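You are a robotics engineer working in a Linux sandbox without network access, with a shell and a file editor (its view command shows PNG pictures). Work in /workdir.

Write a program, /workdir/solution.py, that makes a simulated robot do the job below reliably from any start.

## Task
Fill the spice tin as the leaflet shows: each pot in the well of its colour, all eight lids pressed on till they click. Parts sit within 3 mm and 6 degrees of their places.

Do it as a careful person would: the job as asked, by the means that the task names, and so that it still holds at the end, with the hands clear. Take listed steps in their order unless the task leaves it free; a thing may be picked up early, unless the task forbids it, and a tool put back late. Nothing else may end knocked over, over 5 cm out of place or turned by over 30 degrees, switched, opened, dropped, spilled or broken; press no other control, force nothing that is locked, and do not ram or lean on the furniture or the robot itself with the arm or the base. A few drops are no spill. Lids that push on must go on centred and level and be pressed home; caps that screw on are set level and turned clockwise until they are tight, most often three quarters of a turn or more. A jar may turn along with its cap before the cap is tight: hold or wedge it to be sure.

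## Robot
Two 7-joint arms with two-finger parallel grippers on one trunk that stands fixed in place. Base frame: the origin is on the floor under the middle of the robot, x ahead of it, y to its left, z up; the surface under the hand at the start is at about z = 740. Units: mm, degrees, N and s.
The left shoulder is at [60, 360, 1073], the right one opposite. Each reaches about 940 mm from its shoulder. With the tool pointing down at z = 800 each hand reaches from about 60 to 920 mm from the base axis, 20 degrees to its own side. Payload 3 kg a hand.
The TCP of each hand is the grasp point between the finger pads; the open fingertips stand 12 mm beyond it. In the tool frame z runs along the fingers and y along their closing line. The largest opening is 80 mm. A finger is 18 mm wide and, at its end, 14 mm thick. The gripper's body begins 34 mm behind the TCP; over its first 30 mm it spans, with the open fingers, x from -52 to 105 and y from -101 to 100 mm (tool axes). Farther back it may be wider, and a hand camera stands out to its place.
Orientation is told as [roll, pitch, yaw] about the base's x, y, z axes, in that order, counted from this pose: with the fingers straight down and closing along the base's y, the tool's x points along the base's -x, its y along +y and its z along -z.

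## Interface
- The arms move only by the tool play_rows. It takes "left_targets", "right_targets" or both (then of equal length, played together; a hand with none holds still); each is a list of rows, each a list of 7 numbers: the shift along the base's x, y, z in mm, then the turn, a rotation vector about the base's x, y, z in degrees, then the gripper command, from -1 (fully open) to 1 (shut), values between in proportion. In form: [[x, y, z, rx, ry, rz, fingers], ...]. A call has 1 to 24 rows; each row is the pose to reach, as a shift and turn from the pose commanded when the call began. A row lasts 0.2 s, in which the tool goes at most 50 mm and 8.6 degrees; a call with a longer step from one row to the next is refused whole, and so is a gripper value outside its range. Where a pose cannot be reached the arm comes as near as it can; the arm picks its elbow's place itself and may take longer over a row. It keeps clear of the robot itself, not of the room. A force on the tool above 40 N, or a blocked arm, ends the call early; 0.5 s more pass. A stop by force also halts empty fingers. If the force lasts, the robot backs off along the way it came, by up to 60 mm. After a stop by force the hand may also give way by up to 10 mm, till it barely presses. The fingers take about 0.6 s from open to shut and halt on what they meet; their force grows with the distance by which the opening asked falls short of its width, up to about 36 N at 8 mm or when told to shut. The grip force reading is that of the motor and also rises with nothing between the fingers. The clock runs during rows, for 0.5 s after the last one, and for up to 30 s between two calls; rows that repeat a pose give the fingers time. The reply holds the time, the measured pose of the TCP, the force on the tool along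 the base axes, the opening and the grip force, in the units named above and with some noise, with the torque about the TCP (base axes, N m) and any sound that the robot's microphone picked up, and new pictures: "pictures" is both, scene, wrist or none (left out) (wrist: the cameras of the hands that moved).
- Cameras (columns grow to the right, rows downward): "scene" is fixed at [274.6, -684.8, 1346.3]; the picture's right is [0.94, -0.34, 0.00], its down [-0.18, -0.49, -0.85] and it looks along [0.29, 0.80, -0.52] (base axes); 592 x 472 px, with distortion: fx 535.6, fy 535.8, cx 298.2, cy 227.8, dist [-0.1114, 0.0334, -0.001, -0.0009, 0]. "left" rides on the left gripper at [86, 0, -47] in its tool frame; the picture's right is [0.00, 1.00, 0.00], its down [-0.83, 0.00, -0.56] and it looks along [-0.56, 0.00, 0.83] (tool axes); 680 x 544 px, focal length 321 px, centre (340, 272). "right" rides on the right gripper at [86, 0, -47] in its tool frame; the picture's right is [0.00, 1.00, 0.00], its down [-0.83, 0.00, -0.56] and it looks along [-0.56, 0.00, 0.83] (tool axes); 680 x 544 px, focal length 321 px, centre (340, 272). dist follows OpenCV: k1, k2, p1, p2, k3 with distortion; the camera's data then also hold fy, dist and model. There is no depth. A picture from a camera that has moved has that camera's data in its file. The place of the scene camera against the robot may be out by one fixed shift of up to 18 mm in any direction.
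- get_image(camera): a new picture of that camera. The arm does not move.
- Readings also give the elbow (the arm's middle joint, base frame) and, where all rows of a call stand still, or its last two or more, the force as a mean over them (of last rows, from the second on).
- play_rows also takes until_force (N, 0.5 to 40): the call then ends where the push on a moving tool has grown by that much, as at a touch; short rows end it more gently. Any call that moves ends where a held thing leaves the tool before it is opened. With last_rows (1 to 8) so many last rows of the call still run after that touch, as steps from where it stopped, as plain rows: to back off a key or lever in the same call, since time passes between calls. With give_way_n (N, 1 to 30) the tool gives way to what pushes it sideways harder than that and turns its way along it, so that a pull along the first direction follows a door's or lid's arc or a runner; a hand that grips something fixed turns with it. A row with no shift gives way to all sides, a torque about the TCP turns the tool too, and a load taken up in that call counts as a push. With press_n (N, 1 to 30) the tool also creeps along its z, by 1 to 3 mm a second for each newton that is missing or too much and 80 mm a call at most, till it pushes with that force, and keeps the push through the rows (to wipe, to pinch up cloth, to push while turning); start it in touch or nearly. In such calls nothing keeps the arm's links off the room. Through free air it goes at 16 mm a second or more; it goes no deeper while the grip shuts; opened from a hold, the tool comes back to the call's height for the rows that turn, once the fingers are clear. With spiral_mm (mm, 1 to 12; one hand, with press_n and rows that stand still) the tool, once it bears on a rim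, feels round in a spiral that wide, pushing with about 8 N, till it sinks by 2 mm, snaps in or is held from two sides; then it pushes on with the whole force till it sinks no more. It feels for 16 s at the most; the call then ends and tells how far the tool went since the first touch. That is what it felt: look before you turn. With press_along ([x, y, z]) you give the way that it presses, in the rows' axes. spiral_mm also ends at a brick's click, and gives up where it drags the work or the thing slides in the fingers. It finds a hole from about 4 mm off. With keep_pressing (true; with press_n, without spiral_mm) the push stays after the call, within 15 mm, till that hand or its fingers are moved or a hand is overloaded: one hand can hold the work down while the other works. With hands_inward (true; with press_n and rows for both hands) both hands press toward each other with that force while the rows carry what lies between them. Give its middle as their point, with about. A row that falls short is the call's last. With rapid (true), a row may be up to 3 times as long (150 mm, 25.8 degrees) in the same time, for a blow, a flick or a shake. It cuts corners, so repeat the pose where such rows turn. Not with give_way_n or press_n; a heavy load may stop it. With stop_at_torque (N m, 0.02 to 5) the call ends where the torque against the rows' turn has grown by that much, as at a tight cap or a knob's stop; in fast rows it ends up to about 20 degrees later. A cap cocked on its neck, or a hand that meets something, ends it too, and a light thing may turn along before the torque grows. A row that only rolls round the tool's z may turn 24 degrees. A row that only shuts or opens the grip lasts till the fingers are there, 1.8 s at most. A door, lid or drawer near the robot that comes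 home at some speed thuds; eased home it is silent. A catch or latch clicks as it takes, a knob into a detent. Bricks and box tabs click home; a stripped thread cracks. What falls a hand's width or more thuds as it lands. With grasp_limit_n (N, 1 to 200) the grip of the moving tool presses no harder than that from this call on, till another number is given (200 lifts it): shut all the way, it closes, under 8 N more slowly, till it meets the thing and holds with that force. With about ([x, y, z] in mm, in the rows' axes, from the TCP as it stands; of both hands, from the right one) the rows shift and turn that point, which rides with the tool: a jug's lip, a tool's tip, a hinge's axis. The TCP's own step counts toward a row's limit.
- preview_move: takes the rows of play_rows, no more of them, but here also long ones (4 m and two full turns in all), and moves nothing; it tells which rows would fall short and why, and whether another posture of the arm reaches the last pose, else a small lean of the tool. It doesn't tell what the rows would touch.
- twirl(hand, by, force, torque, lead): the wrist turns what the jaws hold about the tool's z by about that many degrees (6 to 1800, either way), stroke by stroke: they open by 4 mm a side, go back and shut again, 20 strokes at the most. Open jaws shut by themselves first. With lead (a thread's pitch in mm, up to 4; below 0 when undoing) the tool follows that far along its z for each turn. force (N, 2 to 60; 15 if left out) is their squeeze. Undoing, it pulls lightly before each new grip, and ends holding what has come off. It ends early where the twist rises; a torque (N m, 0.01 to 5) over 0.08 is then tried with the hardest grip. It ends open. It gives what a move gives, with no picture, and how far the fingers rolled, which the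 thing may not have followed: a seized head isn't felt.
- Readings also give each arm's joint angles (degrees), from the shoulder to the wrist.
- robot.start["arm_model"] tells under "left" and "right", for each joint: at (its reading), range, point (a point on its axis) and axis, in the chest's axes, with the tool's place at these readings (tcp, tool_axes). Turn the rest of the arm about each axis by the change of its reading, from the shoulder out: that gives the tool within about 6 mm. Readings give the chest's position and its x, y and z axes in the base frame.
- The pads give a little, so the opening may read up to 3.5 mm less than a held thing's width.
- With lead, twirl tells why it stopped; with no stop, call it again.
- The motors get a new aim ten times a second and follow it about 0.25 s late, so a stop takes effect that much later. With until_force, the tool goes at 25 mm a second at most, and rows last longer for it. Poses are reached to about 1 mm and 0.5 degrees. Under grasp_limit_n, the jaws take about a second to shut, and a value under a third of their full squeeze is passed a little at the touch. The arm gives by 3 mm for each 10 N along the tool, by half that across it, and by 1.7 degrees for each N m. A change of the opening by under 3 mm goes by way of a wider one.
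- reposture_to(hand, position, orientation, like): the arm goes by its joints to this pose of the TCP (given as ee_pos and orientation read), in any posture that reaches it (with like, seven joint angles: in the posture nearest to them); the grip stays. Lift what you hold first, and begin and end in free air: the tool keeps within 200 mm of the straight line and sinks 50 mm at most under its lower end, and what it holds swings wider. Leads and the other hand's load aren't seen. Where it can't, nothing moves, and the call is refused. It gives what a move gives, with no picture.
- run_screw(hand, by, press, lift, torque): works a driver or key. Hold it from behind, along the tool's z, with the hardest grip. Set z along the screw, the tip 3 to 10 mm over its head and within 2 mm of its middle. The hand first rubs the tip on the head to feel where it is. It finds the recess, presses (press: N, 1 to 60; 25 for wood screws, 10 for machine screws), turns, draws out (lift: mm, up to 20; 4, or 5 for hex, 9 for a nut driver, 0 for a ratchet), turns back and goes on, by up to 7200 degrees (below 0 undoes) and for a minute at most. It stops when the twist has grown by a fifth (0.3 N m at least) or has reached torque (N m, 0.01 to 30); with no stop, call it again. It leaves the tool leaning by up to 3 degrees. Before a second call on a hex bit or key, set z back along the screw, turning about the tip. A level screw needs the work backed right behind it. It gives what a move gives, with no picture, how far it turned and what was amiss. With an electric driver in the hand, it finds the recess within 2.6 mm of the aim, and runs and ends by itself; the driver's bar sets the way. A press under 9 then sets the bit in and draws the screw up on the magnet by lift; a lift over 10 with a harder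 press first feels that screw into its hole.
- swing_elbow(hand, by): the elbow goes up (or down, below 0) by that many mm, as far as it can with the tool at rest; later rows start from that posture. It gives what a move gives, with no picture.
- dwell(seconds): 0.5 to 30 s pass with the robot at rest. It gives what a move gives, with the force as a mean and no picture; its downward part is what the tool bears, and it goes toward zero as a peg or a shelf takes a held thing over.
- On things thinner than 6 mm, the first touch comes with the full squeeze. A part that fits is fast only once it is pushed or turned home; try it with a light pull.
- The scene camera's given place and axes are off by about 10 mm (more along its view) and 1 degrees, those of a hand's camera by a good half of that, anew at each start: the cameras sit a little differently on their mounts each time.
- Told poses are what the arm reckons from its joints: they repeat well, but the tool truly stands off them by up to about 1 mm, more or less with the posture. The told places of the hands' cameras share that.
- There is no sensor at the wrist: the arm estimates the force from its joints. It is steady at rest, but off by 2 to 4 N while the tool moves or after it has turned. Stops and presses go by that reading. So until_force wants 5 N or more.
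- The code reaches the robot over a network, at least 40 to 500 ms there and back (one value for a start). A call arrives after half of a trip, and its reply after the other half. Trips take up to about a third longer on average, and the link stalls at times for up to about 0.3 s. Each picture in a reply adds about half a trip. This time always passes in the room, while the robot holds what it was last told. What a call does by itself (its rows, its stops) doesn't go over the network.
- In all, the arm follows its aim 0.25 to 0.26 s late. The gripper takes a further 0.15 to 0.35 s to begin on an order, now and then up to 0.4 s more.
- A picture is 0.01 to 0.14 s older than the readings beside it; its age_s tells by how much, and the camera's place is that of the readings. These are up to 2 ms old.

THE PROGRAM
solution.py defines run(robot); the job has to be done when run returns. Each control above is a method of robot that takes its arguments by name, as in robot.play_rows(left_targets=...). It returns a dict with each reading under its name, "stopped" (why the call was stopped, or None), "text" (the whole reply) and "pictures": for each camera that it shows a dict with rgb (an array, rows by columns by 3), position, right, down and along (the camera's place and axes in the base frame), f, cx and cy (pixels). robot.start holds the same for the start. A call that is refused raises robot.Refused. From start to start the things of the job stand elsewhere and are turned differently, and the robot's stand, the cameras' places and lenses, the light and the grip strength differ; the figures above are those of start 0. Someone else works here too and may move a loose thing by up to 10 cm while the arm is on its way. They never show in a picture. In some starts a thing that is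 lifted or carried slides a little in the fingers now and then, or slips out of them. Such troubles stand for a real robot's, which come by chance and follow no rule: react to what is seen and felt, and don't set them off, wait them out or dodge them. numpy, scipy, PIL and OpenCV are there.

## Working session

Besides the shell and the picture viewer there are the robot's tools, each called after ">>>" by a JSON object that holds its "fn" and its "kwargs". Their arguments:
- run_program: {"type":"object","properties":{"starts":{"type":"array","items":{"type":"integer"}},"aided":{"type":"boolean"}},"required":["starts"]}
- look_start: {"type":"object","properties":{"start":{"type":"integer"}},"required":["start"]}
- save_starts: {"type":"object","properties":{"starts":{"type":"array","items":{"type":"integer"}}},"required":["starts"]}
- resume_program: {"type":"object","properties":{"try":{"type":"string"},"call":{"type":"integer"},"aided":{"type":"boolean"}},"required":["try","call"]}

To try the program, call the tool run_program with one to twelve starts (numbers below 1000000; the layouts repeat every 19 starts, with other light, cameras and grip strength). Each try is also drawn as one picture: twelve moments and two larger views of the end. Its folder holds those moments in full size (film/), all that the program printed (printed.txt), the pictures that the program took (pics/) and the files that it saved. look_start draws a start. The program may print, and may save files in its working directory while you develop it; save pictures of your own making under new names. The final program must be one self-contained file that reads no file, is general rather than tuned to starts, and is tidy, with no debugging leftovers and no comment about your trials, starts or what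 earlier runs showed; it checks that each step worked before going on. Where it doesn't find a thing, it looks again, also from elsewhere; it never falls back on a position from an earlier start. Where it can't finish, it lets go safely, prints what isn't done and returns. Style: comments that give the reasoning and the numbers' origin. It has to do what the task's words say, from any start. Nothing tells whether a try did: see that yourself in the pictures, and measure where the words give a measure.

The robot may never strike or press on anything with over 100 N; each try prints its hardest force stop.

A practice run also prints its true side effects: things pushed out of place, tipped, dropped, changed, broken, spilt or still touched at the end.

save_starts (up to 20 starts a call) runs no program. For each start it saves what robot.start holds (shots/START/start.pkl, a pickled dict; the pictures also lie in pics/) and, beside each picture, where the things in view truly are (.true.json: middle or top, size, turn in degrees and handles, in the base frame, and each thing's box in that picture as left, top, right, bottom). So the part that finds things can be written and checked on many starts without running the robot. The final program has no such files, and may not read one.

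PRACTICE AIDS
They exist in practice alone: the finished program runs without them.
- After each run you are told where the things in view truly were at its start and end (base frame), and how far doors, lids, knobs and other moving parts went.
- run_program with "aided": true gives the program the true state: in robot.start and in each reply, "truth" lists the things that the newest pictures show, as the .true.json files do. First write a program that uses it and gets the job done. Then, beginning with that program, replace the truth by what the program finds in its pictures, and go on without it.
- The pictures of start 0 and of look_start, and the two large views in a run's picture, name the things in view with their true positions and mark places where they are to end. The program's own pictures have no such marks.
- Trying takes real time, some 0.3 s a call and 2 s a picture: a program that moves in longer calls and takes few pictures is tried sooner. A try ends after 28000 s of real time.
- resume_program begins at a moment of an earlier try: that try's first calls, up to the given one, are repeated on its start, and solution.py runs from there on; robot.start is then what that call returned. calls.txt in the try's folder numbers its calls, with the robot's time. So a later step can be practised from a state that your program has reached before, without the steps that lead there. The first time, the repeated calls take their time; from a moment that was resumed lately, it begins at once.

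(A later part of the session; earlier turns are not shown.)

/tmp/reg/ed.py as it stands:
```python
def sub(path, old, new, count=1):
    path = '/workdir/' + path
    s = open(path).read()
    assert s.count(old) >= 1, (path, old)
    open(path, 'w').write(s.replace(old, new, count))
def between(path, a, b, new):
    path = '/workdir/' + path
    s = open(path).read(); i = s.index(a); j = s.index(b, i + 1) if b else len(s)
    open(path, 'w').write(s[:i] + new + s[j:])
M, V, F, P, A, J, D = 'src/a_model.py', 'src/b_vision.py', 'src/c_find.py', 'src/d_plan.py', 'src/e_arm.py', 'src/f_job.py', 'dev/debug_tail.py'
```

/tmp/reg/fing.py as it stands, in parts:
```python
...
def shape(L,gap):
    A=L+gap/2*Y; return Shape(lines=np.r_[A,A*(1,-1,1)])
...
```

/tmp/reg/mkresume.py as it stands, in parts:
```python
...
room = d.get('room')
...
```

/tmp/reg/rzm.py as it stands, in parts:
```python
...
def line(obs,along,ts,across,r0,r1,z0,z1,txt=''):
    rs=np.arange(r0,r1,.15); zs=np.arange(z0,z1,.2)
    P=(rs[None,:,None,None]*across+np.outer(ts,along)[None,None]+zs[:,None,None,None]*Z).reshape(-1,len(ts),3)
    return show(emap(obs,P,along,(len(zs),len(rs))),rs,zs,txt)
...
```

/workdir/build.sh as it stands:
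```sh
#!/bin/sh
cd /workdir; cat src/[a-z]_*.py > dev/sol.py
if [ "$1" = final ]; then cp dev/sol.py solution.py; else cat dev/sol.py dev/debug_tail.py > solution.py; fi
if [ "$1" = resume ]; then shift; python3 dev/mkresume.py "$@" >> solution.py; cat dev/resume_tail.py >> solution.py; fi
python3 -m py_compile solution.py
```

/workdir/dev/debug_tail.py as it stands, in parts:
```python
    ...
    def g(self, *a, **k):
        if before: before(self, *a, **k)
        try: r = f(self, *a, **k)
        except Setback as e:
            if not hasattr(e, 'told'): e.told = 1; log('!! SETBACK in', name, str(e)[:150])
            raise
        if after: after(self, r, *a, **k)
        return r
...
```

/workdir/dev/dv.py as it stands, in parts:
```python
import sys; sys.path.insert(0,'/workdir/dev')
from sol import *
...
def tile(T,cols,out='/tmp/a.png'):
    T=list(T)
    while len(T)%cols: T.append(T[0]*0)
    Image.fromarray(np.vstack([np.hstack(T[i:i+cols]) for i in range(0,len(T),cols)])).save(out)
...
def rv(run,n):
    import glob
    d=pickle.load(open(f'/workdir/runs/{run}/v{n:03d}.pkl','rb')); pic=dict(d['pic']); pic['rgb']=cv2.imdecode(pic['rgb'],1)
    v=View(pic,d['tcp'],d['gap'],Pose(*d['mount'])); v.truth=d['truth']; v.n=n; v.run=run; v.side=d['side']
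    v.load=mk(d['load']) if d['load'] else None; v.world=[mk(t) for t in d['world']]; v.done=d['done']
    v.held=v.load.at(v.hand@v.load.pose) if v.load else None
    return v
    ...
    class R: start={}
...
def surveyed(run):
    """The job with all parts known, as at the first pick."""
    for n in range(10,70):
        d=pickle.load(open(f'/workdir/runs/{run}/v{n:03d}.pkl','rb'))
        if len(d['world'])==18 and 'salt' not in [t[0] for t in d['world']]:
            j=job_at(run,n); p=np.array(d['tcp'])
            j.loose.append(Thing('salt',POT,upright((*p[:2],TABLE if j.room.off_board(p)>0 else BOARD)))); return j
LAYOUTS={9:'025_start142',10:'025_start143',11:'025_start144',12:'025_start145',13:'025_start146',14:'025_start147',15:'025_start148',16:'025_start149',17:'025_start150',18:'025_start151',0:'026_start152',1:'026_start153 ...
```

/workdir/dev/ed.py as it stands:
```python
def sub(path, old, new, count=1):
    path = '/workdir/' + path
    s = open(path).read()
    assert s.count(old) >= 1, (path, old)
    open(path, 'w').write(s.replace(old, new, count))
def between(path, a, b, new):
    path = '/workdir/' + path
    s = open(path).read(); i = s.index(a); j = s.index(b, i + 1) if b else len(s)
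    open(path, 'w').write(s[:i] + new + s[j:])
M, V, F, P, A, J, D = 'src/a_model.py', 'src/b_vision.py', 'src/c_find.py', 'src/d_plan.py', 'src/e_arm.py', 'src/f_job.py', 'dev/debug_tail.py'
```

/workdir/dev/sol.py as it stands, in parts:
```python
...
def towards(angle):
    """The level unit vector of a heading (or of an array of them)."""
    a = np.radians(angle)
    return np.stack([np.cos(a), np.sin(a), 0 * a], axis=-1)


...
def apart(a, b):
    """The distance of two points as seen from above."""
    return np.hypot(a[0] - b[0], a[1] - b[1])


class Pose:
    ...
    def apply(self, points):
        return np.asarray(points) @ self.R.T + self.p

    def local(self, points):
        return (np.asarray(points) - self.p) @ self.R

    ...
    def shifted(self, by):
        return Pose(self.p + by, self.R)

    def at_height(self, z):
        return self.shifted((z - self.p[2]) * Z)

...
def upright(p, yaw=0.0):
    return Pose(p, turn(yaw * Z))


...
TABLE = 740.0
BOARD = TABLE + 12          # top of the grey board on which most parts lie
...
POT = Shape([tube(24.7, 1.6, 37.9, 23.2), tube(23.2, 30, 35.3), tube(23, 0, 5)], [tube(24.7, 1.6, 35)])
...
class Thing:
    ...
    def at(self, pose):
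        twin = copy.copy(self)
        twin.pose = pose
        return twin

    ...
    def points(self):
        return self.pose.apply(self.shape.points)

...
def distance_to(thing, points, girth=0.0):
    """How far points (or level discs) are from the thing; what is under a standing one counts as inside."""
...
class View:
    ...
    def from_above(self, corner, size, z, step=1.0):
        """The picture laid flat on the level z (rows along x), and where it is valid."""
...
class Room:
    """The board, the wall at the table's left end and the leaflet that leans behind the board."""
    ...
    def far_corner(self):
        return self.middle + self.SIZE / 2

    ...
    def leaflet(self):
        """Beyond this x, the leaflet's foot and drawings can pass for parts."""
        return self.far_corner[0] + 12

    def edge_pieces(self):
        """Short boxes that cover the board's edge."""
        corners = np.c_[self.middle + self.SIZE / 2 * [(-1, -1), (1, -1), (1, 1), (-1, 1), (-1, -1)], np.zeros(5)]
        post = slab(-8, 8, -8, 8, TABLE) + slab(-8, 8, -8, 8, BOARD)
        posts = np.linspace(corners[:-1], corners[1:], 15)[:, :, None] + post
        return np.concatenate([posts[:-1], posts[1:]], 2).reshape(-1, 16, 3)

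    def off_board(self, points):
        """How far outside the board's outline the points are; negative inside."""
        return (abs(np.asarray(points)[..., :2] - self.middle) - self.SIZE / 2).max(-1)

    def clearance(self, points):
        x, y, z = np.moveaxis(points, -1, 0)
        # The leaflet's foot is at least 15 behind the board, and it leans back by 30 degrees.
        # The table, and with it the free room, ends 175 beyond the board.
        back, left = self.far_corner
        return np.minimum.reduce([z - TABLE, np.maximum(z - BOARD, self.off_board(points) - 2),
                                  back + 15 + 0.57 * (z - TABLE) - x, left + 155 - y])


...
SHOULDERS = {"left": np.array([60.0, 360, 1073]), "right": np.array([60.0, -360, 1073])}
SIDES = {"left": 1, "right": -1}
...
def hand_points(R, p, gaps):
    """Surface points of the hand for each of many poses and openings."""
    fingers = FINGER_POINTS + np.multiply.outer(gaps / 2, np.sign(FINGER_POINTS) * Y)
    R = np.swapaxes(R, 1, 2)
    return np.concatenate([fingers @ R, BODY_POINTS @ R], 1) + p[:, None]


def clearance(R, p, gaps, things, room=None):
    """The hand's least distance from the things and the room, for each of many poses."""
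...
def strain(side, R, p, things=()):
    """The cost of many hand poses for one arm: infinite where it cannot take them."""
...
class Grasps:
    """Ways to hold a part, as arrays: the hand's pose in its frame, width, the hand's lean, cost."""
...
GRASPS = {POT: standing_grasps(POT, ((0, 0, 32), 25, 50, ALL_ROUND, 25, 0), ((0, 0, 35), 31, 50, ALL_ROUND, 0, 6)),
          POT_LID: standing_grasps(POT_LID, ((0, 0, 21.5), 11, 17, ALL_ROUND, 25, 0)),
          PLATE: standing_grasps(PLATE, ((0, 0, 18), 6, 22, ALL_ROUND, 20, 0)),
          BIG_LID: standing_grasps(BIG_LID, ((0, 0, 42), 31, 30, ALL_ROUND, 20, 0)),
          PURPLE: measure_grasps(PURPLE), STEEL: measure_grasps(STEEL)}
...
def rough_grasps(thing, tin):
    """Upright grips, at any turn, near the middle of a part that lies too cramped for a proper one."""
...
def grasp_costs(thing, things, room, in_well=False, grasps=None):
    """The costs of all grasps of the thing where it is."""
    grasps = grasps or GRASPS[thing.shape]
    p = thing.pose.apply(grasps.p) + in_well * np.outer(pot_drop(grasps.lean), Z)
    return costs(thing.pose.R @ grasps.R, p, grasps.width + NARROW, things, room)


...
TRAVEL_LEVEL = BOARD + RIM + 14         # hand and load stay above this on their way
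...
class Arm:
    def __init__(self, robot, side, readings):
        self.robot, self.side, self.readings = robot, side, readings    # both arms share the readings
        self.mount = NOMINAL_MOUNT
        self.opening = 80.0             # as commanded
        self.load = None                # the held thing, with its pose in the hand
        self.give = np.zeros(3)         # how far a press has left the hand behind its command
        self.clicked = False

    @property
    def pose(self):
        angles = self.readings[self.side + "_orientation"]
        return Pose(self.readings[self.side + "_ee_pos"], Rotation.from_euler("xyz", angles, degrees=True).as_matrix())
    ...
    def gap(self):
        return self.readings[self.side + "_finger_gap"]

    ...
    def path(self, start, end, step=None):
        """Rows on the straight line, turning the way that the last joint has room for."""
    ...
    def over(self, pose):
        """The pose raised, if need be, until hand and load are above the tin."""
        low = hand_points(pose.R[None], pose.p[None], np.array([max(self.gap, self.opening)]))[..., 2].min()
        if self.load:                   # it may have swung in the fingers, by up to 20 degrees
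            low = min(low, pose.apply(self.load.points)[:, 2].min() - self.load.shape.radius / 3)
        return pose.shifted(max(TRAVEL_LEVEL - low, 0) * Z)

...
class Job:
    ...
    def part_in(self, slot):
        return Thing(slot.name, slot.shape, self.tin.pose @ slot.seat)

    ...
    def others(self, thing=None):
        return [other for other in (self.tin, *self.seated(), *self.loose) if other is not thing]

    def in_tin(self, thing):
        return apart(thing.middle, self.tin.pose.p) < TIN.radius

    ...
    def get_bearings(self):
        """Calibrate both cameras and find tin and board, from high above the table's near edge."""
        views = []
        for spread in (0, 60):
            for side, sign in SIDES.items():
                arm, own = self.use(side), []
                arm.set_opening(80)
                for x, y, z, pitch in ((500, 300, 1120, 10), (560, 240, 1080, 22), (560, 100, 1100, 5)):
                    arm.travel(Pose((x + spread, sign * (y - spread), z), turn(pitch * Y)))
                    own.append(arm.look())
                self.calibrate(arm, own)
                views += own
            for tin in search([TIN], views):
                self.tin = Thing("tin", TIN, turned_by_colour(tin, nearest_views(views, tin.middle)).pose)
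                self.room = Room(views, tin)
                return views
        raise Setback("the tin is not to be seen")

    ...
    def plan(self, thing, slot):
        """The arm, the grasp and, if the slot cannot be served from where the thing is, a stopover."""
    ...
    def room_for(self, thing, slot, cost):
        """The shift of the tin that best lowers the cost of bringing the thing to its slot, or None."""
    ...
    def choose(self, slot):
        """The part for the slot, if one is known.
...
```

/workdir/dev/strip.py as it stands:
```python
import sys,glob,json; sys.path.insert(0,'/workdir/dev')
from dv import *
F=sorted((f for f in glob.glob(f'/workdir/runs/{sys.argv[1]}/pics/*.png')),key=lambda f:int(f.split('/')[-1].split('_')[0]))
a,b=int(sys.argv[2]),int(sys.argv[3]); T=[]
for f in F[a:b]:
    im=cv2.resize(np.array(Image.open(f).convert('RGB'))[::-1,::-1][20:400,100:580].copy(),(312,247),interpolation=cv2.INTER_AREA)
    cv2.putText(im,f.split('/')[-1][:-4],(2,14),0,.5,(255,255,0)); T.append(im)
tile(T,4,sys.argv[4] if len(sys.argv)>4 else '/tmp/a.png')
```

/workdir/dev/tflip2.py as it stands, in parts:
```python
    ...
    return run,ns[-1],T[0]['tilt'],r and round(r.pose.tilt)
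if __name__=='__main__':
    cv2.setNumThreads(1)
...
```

View /tmp/a.png

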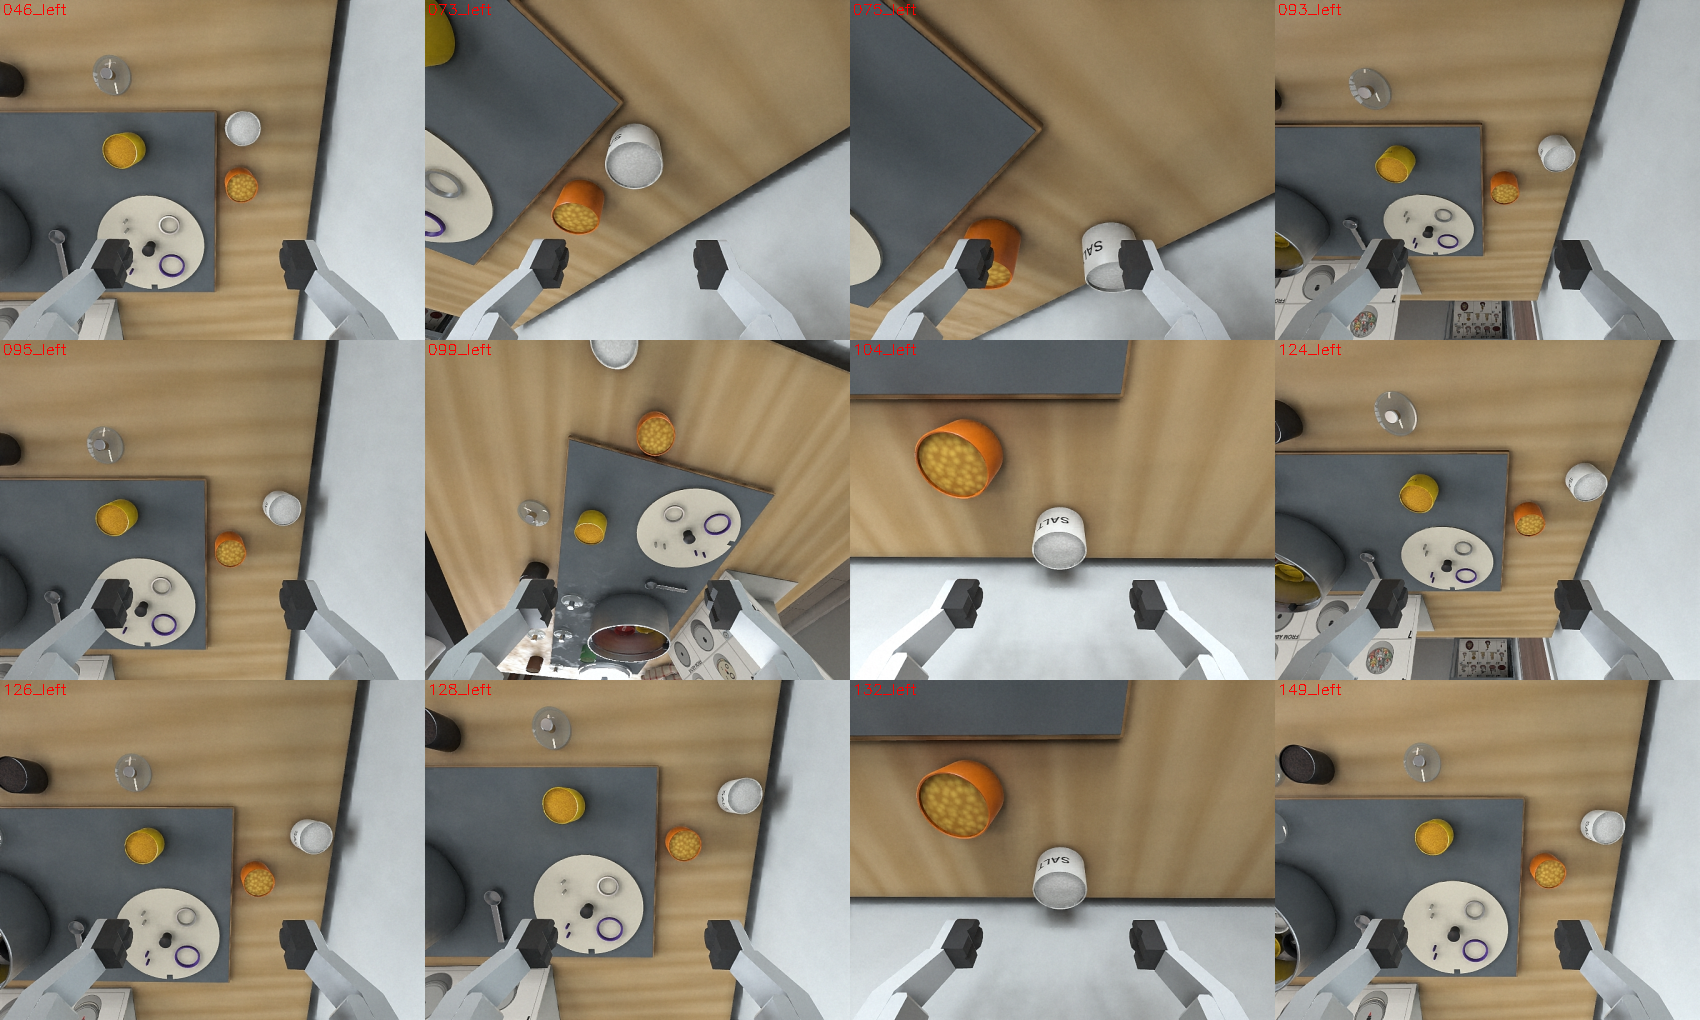

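```bash
cd /workdir && cat > /tmp/w.py <<'E'
import sys,glob,json; sys.path.insert(0,'/workdir/dev')
from dv import *
T=[]
for run in ('026_start154','025_start145'):
  j=surveyed(run); left=j.room.far_corner[1]; k=0
  for n in range(7,23):
    v=rv(run,n)
    flat,valid=v.from_above((1400,left+174-300),(330,170),0,3.0)
    if valid[:,60:130].mean()>.45 and k<4:
        k+=1
        im=cv2.resize(np.uint8(255*(flat/255)**.6),None,fx=1.5,fy=1.5); cv2.line(im,(150,0),(150,500),(255,0,0)); cv2.putText(im,f'{n} {v.side}',(2,14),0,.5,(255,255,0)); T.append(im)
print(len(T)); tile(T,4)
E
python3 /tmp/w.py
```

```text
8
```

View /tmp/a.png

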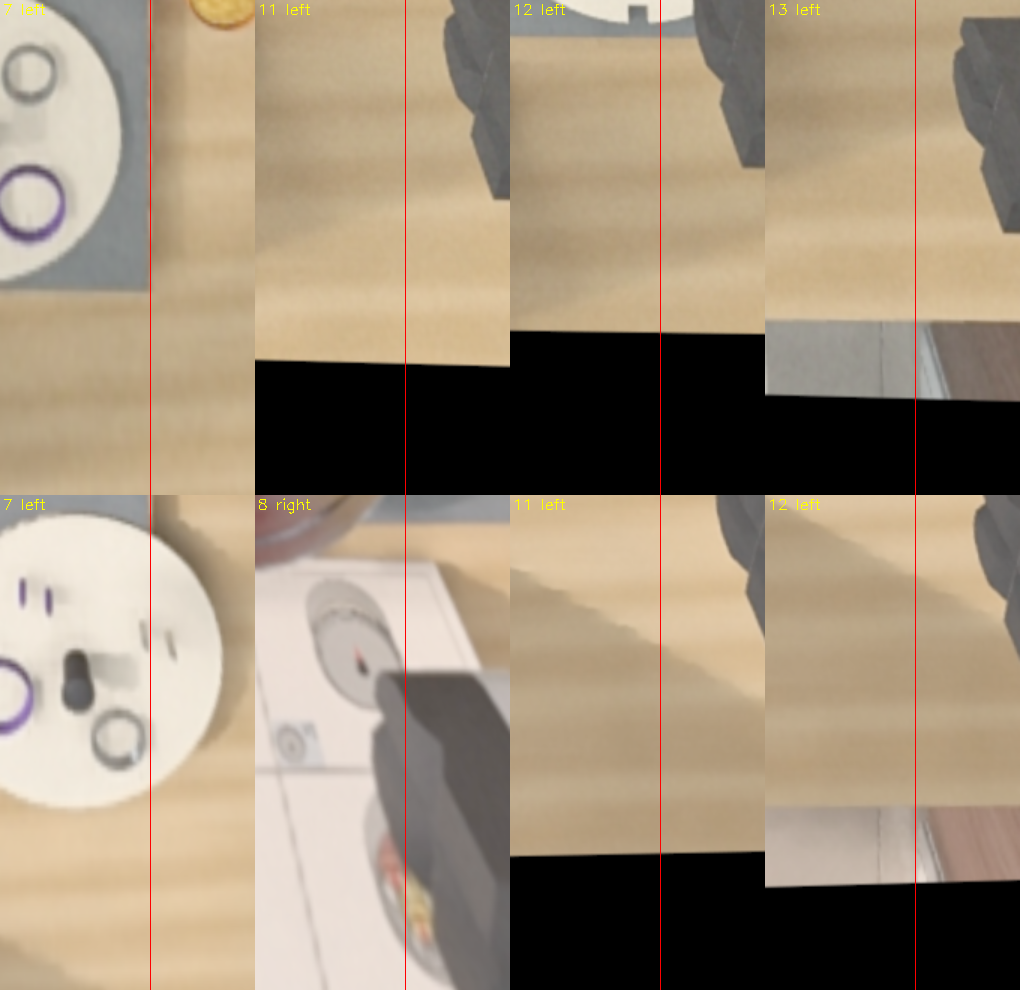

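```bash
cd /workdir && cat > /tmp/w.py <<'E'
import sys,glob,json; sys.path.insert(0,'/workdir/dev')
from dv import *
T=[]
for run in ('026_start154','025_start145'):
  j=surveyed(run); left=j.room.far_corner[1]; C=[]
  for n in range(7,100):
    try: v=rv(run,n)
    except Exception: break
    for x0 in (1900,):
        flat,valid=v.from_above((x0,left+174-150),(400,100),0,3.0)
        C.append((valid[:,30:70].mean()+v.camera.p[1]/1500+v.camera.p[2]/500+v.camera.p[0]/1000,n,flat,v.side))
  for _,n,flat,side in sorted(C,key=lambda c:-c[0])[:3]:
        im=cv2.resize(np.uint8(255*(flat/255)**.6),None,fx=2,fy=1); cv2.line(im,(100,0),(100,500),(255,0,0)); cv2.putText(im,f'{n} {side}',(2,14),0,.5,(255,255,0)); T.append(im)
print(len(T)); tile(T,6)
E
python3 /tmp/w.py
```

```text
6
```

View /tmp/a.png

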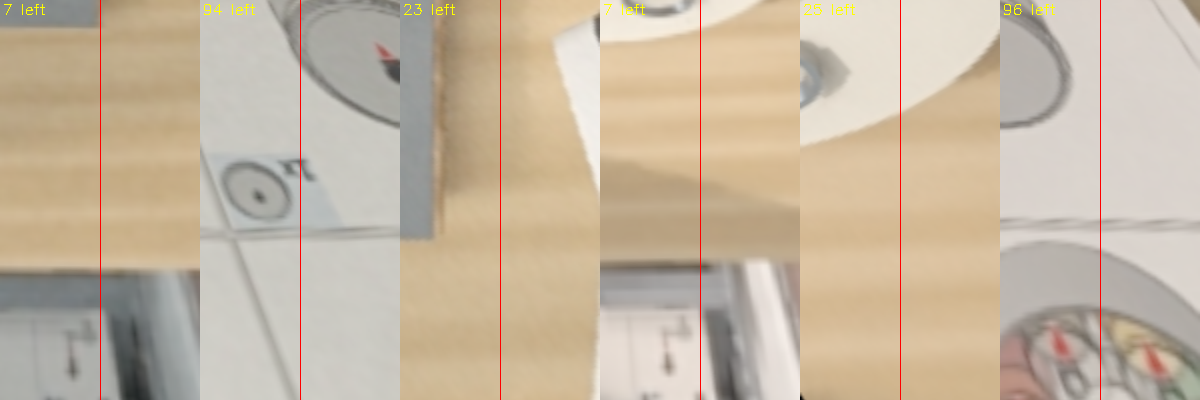

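```bash
cd /workdir && python3 - <<'E'
import sys; sys.path.insert(0,'dev')
from ed import *
sub(F,'''        return self.far_corner[0] + 12

''','''        return self.far_corner[0] + 12

    @property
    def wall(self):
        """The table, and with it the free room, ends at this y."""
        return self.far_corner[1] + 175

''')
sub(F,'''        # The table, and with it the free room, ends 175 beyond the board.
        back, left = self.far_corner
        return np.minimum.reduce([z - TABLE, np.maximum(z - BOARD, self.off_board(points) - 2),
                                  back + 15 + 0.57 * (z - TABLE) - x, left + 155 - y])''','''        return np.minimum.reduce([z - TABLE, np.maximum(z - BOARD, self.off_board(points) - 2),
                                  self.far_corner[0] + 15 + 0.57 * (z - TABLE) - x, self.wall - y])''')
sub(A,'''        self.clicked = False

    @property
    def pose''','''        self.clicked = False
        self.wall = np.inf

    @property
    def pose''')
sub(A,'''        """The pose raised, if need be, until hand and load are above the tin."""
        low = hand_points(pose.R[None], pose.p[None], np.array([max(self.gap, self.opening)]))[..., 2].min()
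''','''        """The pose shifted, if need be, until the hand is off the wall and, with its load, above the tin."""
        (hand,) = hand_points(pose.R[None], pose.p[None], np.array([max(self.gap, self.opening)]))
        low = hand[:, 2].min()
''')
sub(A,'''        return pose.shifted(max(TRAVEL_LEVEL - low, 0) * Z)''','''        return pose.shifted(max(TRAVEL_LEVEL - low, 0) * Z + min(self.wall - hand[:, 1].max(), 0) * Y)''')
sub(J,'''                self.room = Room(views, tin)
''','''                self.room = Room(views, tin)
                self.arms["left"].wall = self.room.wall
''')
E
./build.sh final; cat > dev/sweep.py <<'E'
import sys,time; sys.path.insert(0,'/workdir/dev')
from dv import *
cv2.setNumThreads(1)
def order(j):
    ff=lambda S: sorted(S,key=lambda s:-j.part_in(s).pose.p[0])
    return (j.pots[0],*ff(j.pots[1:]),*ff(j.lids),j.plate,*j.measures,j.big_lid)
def sub_g(g,m): return Grasps(itertools.compress(zip(g.R,g.p,g.width,g.lean,g.cost),m))
QUICK={s:sub_g(g,(g.lean==0)&(g.cost<5)&(np.arange(len(g.lean))%3==0)) for s,g in GRASPS.items() if s.round}
def moved(j,t,d,yaw=0):
    p=t.pose.p+d; pose=upright(p,t.pose.yaw+yaw); foot=pose.apply(t.shape.points*(1,1,0)); o=j.room.off_board(foot)
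    pose=pose.at_height(TABLE if o.min()>0 else BOARD)
    if o.min()<0 and j.room.off_board(foot.mean(0))>0: return None
    u=t.at(pose); P=u.points
    if P[:,1].max()>j.room.wall-3 or o.max()>180 or P[:,0].max()>j.room.leaflet+3: return None
    if min(distance_to(x,P).min() for x in (j.tin,*j.loose) if x is not t)<5 or (t is not j.tin and j.in_tin(u)): return None
    if any(apart(x.pose.p,p)<t.shape.tubes[0,3] for x in j.loose if x is not t): return None
    return pose
if __name__=='__main__':
  for k in map(int,sys.argv[1:]):
    j=surveyed(LAYOUTS[k]); n=bad=0; t0=time.time()
    if j is None: print(k,'no state'); continue
    for slot in order(j):
        t=j.choose(slot); home=t.pose
        for r,a in [(100,a) for a in range(0,360,30)]+[(70,a) for a in range(0,360,45)]:
            pose=moved(j,t,r*towards(a))
            if pose is None: continue
            t.pose=pose; n+=1; others=j.others(t)
            ok=t.shape.round and min(c.min() for c in grasp_costs(t,others,j.room,grasps=QUICK[t.shape]).values())<6
            if not ok:
                c=j.plan(t,slot)[0]
                if c==np.inf and slot in j.measures and j.room_for(t,slot,c) is not None: c=0
                if c==np.inf:
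                    rough=t.shape.round and not t.shape.large and min(x.min() for x in grasp_costs(t,others,j.room,grasps=rough_grasps(t,j.tin)).values())<np.inf
                    bad+=1; gap=min((distance_to(x,t.points).min(),x.name) for x in others)
                    print(k,slot.label,'to',pose.p.round(),'r',r,'a',a,'wall gap',round(j.room.wall-t.points[:,1].max()),'leaflet',round(j.room.leaflet-t.points[:,0].max()),'near',round(gap[0]),gap[1],'reach',[round(apart(pose.p,s)) for s in SHOULDERS.values()],'rough',rough,flush=True)
            t.pose=home
        j.loose.remove(t); slot.filled=True
    print('layout',k,'cases',n,'bad',bad,round(time.time()-t0),'s',flush=True)
E
export OMP_NUM_THREADS=1 OPENBLAS_NUM_THREADS=1
(python3 dev/sweep.py 0 2 4 6 8 10 12 14 16 18 > /tmp/s0.txt 2>&1 &) ; (python3 dev/sweep.py 1 3 5 7 9 11 13 15 17 > /tmp/s1.txt 2>&1 &) ; sleep 400; cat /tmp/s0.txt /tmp/s1.txt
```

```text
layout 0 cases 201 bad 0 31 s
2 salt pot to [510. 598. 740.] r 100 a 90 wall gap 7 leaflet 301 near 84 dal reach [509, 1059] rough False
2 dal pot to [601. 600. 740.] r 100 a 90 wall gap 6 leaflet 211 near 162 inner plate reach [591, 1101] rough False
layout 2 cases 220 bad 2 60 s
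layout 4 cases 205 bad 0 60 s
layout 6 cases 206 bad 0 81 s
8 mustard pot to [622. 552. 740.] r 100 a 60 wall gap 4 leaflet 238 near 68 inner plate reach [594, 1071] rough False
8 mustard pot to [522. 552. 740.] r 100 a 120 wall gap 4 leaflet 338 near 144 inner plate reach [500, 1022] rough False
layout 8 cases 201 bad 2 88 s
layout 1 cases 204 bad 0 61 s
layout 3 cases 209 bad 0 36 s
5 salt pot to [507. 647. 740.] r 100 a 90 wall gap 8 leaflet 303 near 147 dal reach [531, 1102] rough False
layout 5 cases 215 bad 1 45 s
layout 7 cases 199 bad 0 27 s
layout 9 cases 218 bad 0 39 s
layout 11 cases 219 bad 0 26 s
layout 13 cases 212 bad 0 45 s
layout 15 cases 205 bad 0 58 s
layout 17 cases 198 bad 0 48 s
```

```bash
cd /workdir && python3 - <<'E'
import sys; sys.path.insert(0,'/workdir/dev')
from dv import *
j=surveyed(LAYOUTS[2]); t=[t for t in j.loose if t.name=='salt'][0]; t.pose=upright((510,598,740)); g=GRASPS[POT]
for i in range(len(g.lean)):
    h=t.pose@g.pose(i)
    if abs(h.yaw-88)<1:
        P=hand_points(h.R[None],h.p[None],np.array([55.]))[0]; c=j.room.clearance(P)
        print(g.lean[i],h.p,strain('left',h.R[None],h.p[None]),c.min().round(1),h.local(P[c.argmin()]),clearance(h.R[None],h.p[None],np.array([55.]),j.others(t)))
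E
cat /tmp/s0.txt | tail -n +10
```

```text
-25.0 [509.88 594.42 779.68] [inf] 3.6 [55. 21. 44.] [12.]
-20.0 [509.91 595.32 779.35] [inf] -2.7 [55. 21. 44.] [12.]
-15.0 [509.94 596.15 778.92] [0.42] -8.6 [55. 21. 44.] [12.]
-10.0 [509.96 596.88 778.38] [0.33] -14.1 [55. 21. 44.] [12.]
-5.0 [509.98 597.5  777.74] [0.24] -19.2 [55. 21. 44.] [12.]
0.0 [510. 598. 777.] [0.16] -23.7 [55. 21. 44.] [12.]
5.0 [510.02 598.5  777.74] [0.11] -38.7 [ 52.  30. 200.] [12.]
10.0 [510.04 599.12 778.38] [0.08] -56.1 [ 52.  30. 200.] [12.]
15.0 [510.06 599.85 778.92] [0.07] -72.8 [ 52.  30. 200.] [12.]
20.0 [510.09 600.68 779.35] [0.05] -88.9 [ 52.  30. 200.] [12.]
25.0 [510.12 601.58 779.68] [0.05] -104.2 [ 52.  30. 200.] [12.]
0.0 [510. 598. 783.] [0.16] -23.7 [55. 21. 44.] [12.]
```

```bash
cd /workdir && cat > dev/sweep2.py <<'E'
from sweep import *
for k in map(int,sys.argv[1:]):
    n=bad=0; t0=time.time()
    for r,a in [(100,a) for a in range(0,360,60)]+[(60,a) for a in (-90,-45,45,90)]+[(45,0)]:
        j=surveyed(LAYOUTS[k]); pose=moved(j,j.tin,r*towards(a)) if False else j.tin.pose.shifted(r*towards(a))
        if pose.p[0]+100>j.room.leaflet+5: continue
        if any(distance_to(x,pose.p[None],100).min()<4 for x in j.loose if x.shape.large or not x.shape.round): continue
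        j.tin.pose=pose; n+=1; O=order(j)
        for i,slot in enumerate(O):
            t=j.choose(slot)
            if i in (1,2,7,8) or i>13:
                keep=j.loose; j.loose=[x for x in keep if x is t or distance_to(x,pose.p[None],100).min()>4]
                if distance_to(t,j.tin.pose.p[None],100).min()>4:
                    c=j.plan(t,slot)[0]
                    if c==np.inf and slot in j.measures and j.room_for(t,slot,c) is not None: c=0
                    if c==np.inf: bad+=1; print(k,'tin to',pose.p.round(),r,a,slot.label,'leaflet',round(j.room.leaflet-pose.p[0]-100),'reach',[round(apart(j.part_in(slot).pose.p,s)) for s in SHOULDERS.values()],flush=True)
                j.loose=keep
            j.loose.remove(t); slot.filled=True
    print('layout',k,'tin cases',n,'bad',bad,round(time.time()-t0),'s',flush=True)
E
cat /tmp/s0.txt | tail -n +10; export OMP_NUM_THREADS=1 OPENBLAS_NUM_THREADS=1; cd dev
(python3 sweep2.py 1 3 5 7 9 11 13 15 17 18 > /tmp/s3.txt 2>&1 &) ; while pgrep -f "dev/sweep.py" >/dev/null; do sleep 3; done; tail -n +10 /tmp/s0.txt; (python3 sweep2.py 0 2 4 6 8 10 12 14 16 > /tmp/s2.txt 2>&1 &) ;  sleep 240; cat /tmp/s2.txt /tmp/s3.txt
```

```text
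layout 10 cases 207 bad 0 258 s
layout 12 cases 209 bad 0 52 s
14 salt pot to [537. 751. 740.] r 100 a 90 wall gap 3 leaflet 272 near 152 pot lid reach [617, 1209] rough False
layout 14 cases 213 bad 1 69 s
layout 16 cases 210 bad 0 37 s
layout 18 cases 190 bad 0 42 s
layout 0 tin cases 2 bad 0 18 s
layout 2 tin cases 2 bad 0 19 s
layout 4 tin cases 2 bad 0 23 s
layout 6 tin cases 5 bad 0 41 s
layout 8 tin cases 6 bad 0 56 s
10 tin to [685. 230. 752.] 100 180 steel measure leaflet 149 reach [590, 855]
layout 1 tin cases 3 bad 0 35 s
layout 3 tin cases 5 bad 0 55 s
layout 5 tin cases 6 bad 0 45 s
layout 7 tin cases 5 bad 0 35 s
layout 9 tin cases 2 bad 0 19 s
layout 11 tin cases 6 bad 0 50 s
13 tin to [828.  38. 752.] 60 -45 turmeric pot leaflet 6 reach [896, 901]
13 tin to [828.  38. 752.] 60 -45 mustard pot leaflet 6 reach [873, 929]
13 tin to [828.  38. 752.] 60 -45 turmeric pot's lid leaflet 6 reach [896, 901]
13 tin to [830.  80. 752.] 45 0 turmeric pot leaflet 4 reach [883, 921]
13 tin to [830.  80. 752.] 45 0 mustard pot leaflet 4 reach [862, 951]
13 tin to [830.  80. 752.] 45 0 turmeric pot's lid leaflet 4 reach [883, 921]
layout 13 tin cases 6 bad 6 143 s
layout 15 tin cases 3 bad 0 33 s
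layout 17 tin cases 5 bad 0 44 s
18 tin to [835.  78. 751.] 45 0 mustard pot leaflet 5 reach [868, 955]
18 tin to [835.  78. 751.] 45 0 turmeric pot leaflet 5 reach [888, 924]
18 tin to [835.  78. 751.] 45 0 turmeric pot's lid leaflet 5 reach [888, 924]
18 tin to [835.  78. 751.] 45 0 big lid leaflet 5 reach [825, 891]
layout 18 tin cases 2 bad 4 14 s
```

```bash
cd /workdir && cat /tmp/s2.txt | tail -n +6; python3 - <<'E'
import sys; sys.path.insert(0,'/workdir/dev')
from sweep import *
j=surveyed(LAYOUTS[10]); print(j.tin.pose.p,j.tin.pose.yaw)
for slot in order(j)[:16]:
    j.loose.remove(j.choose(slot)); slot.filled=True
t=j.choose(j.measures[1]); print(t.pose.p,t.pose.yaw)
p0=j.tin.pose
for d in ((0,0,0),(-100,0,0),(-100,-45,0),(-100,45,0),(-100,-90,0)):
    j.tin.pose=p0.shifted(d); o=j.others(t)
    h=grasp_costs(t,o,j.room); th=grasp_costs(t.at(j.tin.pose@j.measures[1].seat),o,j.room)
    print(d,distance_to(j.tin,t.points).min(),{s:(h[s].min().round(1),th[s].min().round(1)) for s in SIDES},j.plan(t,j.measures[1])[0])
E
for s in 186 187 193; do echo $s; cat runs/032_start$s/printed.txt; ls runs/032_start$s/pics/*.png | wc -l; done; cat dev/sab_tin.py
```

```text
10 tin to [685. 230. 752.] 100 180 steel measure leaflet 149 reach [590, 855]
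layout 10 tin cases 3 bad 1 88 s
[784.63 229.89 751.84] -90.05773672411657
[912.62 238.63 752.  ] 87.20803899103339
(0, 0, 0) 14.489115970518625 {'left': (np.float64(inf), np.float64(2.1)), 'right': (np.float64(inf), np.float64(inf))} inf
(-100, 0, 0) 114.36978228986324 {'left': (np.float64(inf), np.float64(2.0)), 'right': (np.float64(inf), np.float64(2.1))} inf
(-100, -45, 0) 120.44071823576668 {'left': (np.float64(inf), np.float64(2.0)), 'right': (np.float64(inf), np.float64(2.1))} inf
(-100, 45, 0) 117.08827051024657 {'left': (np.float64(4.7), np.float64(2.0)), 'right': (np.float64(inf), np.float64(2.3))} 19.16877090975812
(-100, -90, 0) 134.65496084636192 {'left': (np.float64(inf), np.float64(2.0)), 'right': (np.float64(inf), np.float64(2.0))} inf
186
salt pot: the tin is not where it was
steel measure: it is not seen to sit right
The tin is filled and shut.
164
187
chilli pot: it slipped out of the fingers
inner plate: it slipped out of the fingers
purple measure: it slipped out of the fingers
purple measure: it slipped out of the fingers
steel measure: it is not seen to sit right
The tin is filled and shut.
190
193
salt pot: it is not seen to sit right
chilli pot: it slipped out of the fingers
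The tin is filled and shut.
150
_CHANCE.update({POT: 0.7, PLATE: 1, BIG_LID: 1, PURPLE: 0, STEEL: 0})
def _near_tin(s, r, th, G, g, *a):
    if _DUE[0] is not None and th.shape is POT: _DUE[0] = 85 + apart(th.pose.p, s.part_in(_SLOT[0]).pose.p) - _rng.uniform(0, 90)
_wrap(Job, 'pick', after=_near_tin)
_fill3 = Job.fill
Job.fill = lambda self, slot: _fill3(self, slot) if slot.shape in (POT, PLATE, BIG_LID) else None
```

```bash
cd /workdir && python3 dev/strip.py 032_start186 140 160 /tmp/a.png; python3 dev/strip.py 032_start193 22 38 /tmp/b.png; for s in 186 187; do python3 -c "print($s%19)"; done; grep -l "steel measure: it is not seen" runs/02[3-9]*/printed.txt runs/03*/printed.txt
```

```text
15
16
runs/027_start161/printed.txt
runs/032_start186/printed.txt
runs/032_start187/printed.txt
```

View /tmp/a.png

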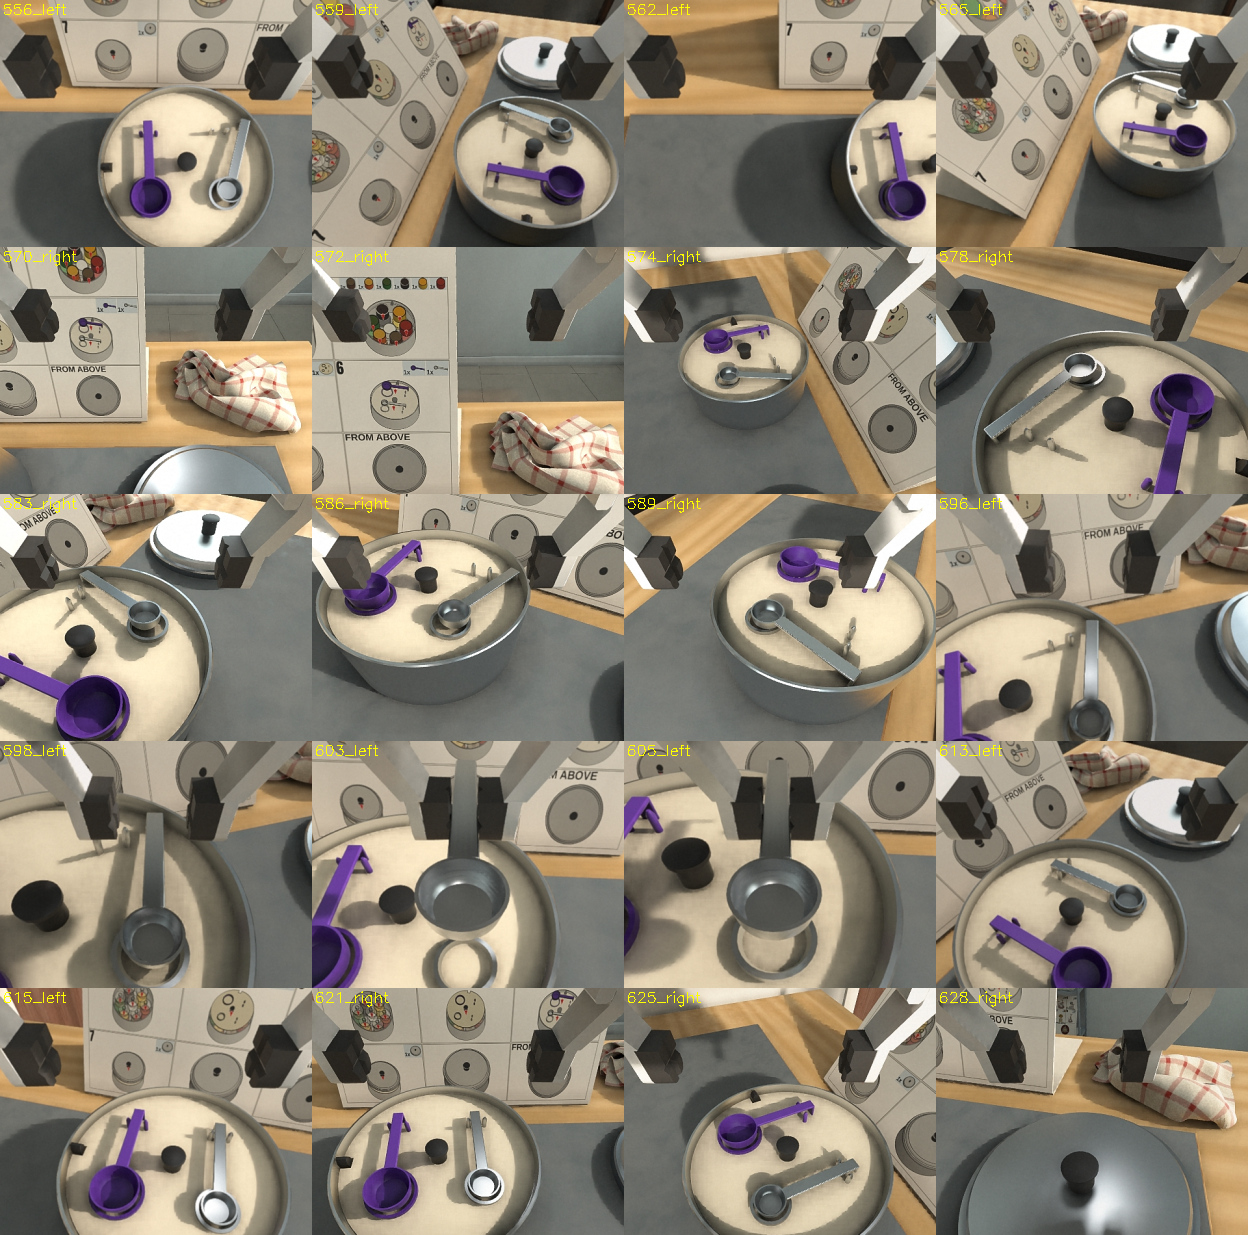

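View /tmp/b.png

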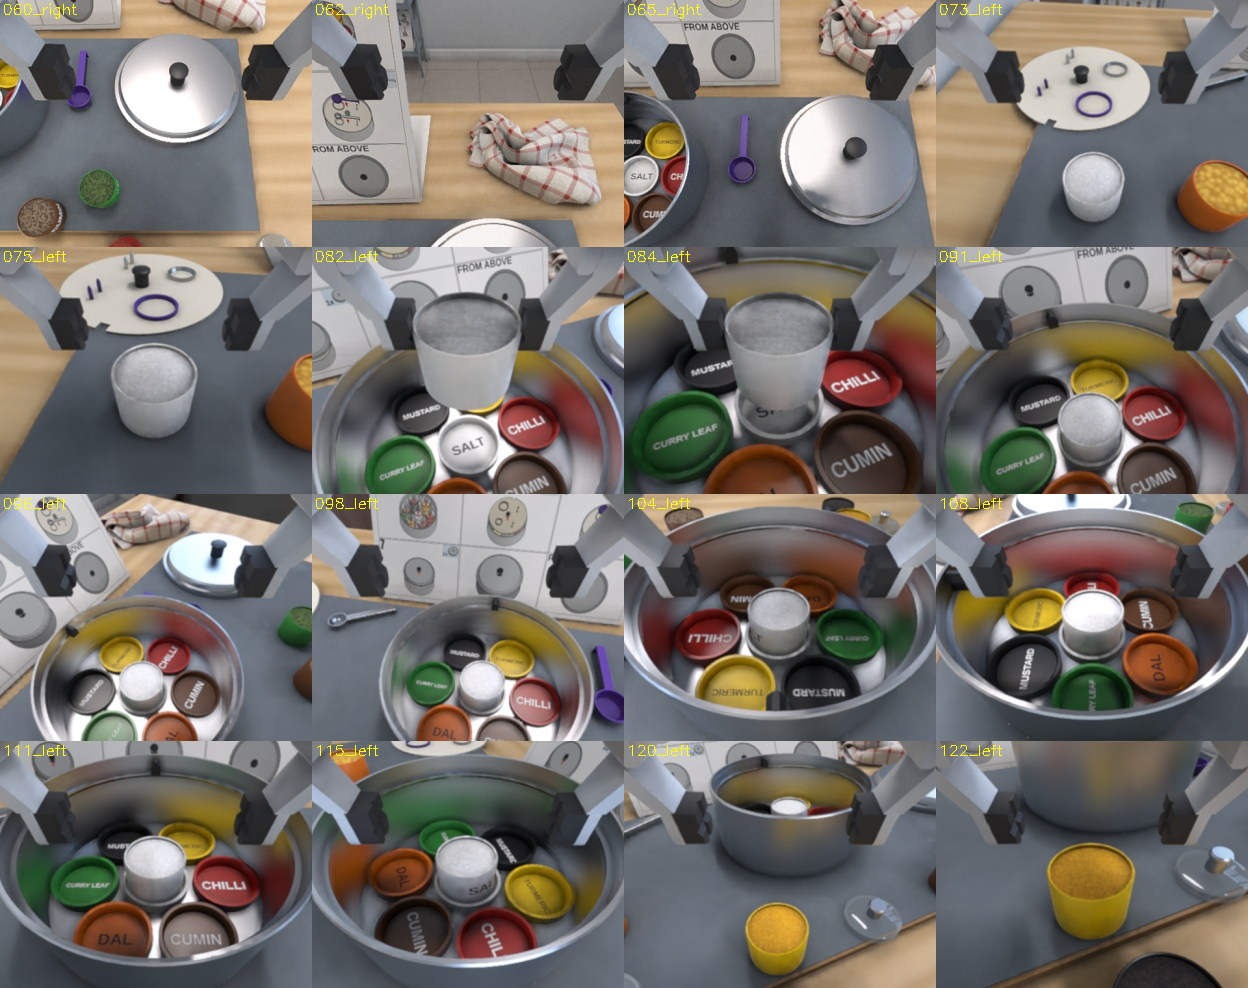

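```bash
cd /workdir && python3 - <<'E'
import sys,glob,json; sys.path.insert(0,'/workdir/dev')
from dv import *
for r in ('032_start186','032_start187','027_start161'):
    F=sorted(glob.glob(f'/workdir/runs/{r}/pics/*.png'),key=lambda f:int(f.split('/')[-1].split('_')[0]))
    print(r,[(i,f.split('/')[-1][:5]) for i,f in enumerate(F)][-34:-8])
E
sed -n '530,550p' runs/032_start186/calls.txt | cut -c1-420
```

```text
032_start186 [(130, '527_l'), (131, '535_l'), (132, '537_l'), (133, '541_l'), (134, '543_l'), (135, '545_l'), (136, '547_r'), (137, '549_l'), (138, '551_l'), (139, '553_l'), (140, '556_l'), (141, '559_l'), (142, '562_l'), (143, '565_l'), (144, '570_r'), (145, '572_r'), (146, '574_r'), (147, '578_r'), (148, '583_r'), (149, '586_r'), (150, '589_r'), (151, '596_l'), (152, '598_l'), (153, '603_l'), (154, '605_l'), (155, '613_l')]
032_start187 [(156, '610_l'), (157, '612_l'), (158, '614_l'), (159, '617_r'), (160, '619_l'), (161, '621_l'), (162, '623_l'), (163, '625_l'), (164, '627_l'), (165, '632_l'), (166, '635_l'), (167, '638_l'), (168, '645_r'), (169, '653_l'), (170, '655_l'), (171, '661_l'), (172, '663_l'), (173, '672_l'), (174, '674_l'), (175, '680_l'), (176, '682_l'), (177, '687_l'), (178, '689_l'), (179, '697_l'), (180, '699_l'), (181, '703_l')]
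027_start161 [(116, '450_l'), (117, '459_r'), (118, '461_r'), (119, '466_r'), (120, '480_l'), (121, '482_l'), (122, '487_l'), (123, '489_l'), (124, '498_l'), (125, '500_l'), (126, '504_l'), (127, '506_l'), (128, '512_l'), (129, '522_l'), (130, '524_l'), (131, '529_l'), (132, '531_l'), (133, '539_l'), (134, '541_l'), (135, '546_l'), (136, '548_l'), (137, '552_l'), (138, '554_l'), (139, '558_l'), (140, '560_l'), (141, '569_l')]
530 1043.7 s get_image
531 1047.0 s play_rows
532 1048.4 s play_rows
533 1048.6 s get_image
534 1051.8 s play_rows
535 1053.2 s play_rows
536 1053.4 s get_image
537 1081.6 s play_rows
538 1083.7 s play_rows
539 1085.4 s play_rows
540 1088.5 s play_rows
541 1090.4 s play_rows
542 1090.6 s get_image
543 1093.9 s play_rows
544 1094.1 s get_image
545 1097.3 s play_rows
546 1098.8 s play_rows
547 1100.3 s play_rows
548 1102.2 s play_rows
549 1102.4 s get_image
550 1105.8 s play_rows
```

```bash
cd /workdir && python3 - <<'E'
import sys,glob,json; sys.path.insert(0,'/workdir/dev')
from dv import *
T=[]
for r,I in (('032_start186',range(127,133)),('032_start187',range(149,155)),('027_start161',range(120,126))):
    F=sorted(glob.glob(f'/workdir/runs/{r}/pics/*.png'),key=lambda f:int(f.split('/')[-1].split('_')[0]))
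    for i in I:
        f=F[i]; im=cv2.resize(np.array(Image.open(f).convert('RGB'))[::-1,::-1][20:440,130:550].copy(),(280,280),interpolation=cv2.INTER_AREA)
        cv2.putText(im,r[-3:]+' '+f.split('/')[-1][:-4],(2,14),0,.5,(255,255,0)); T.append(im)
tile(T,6)
E
```

```text
(no output)
```

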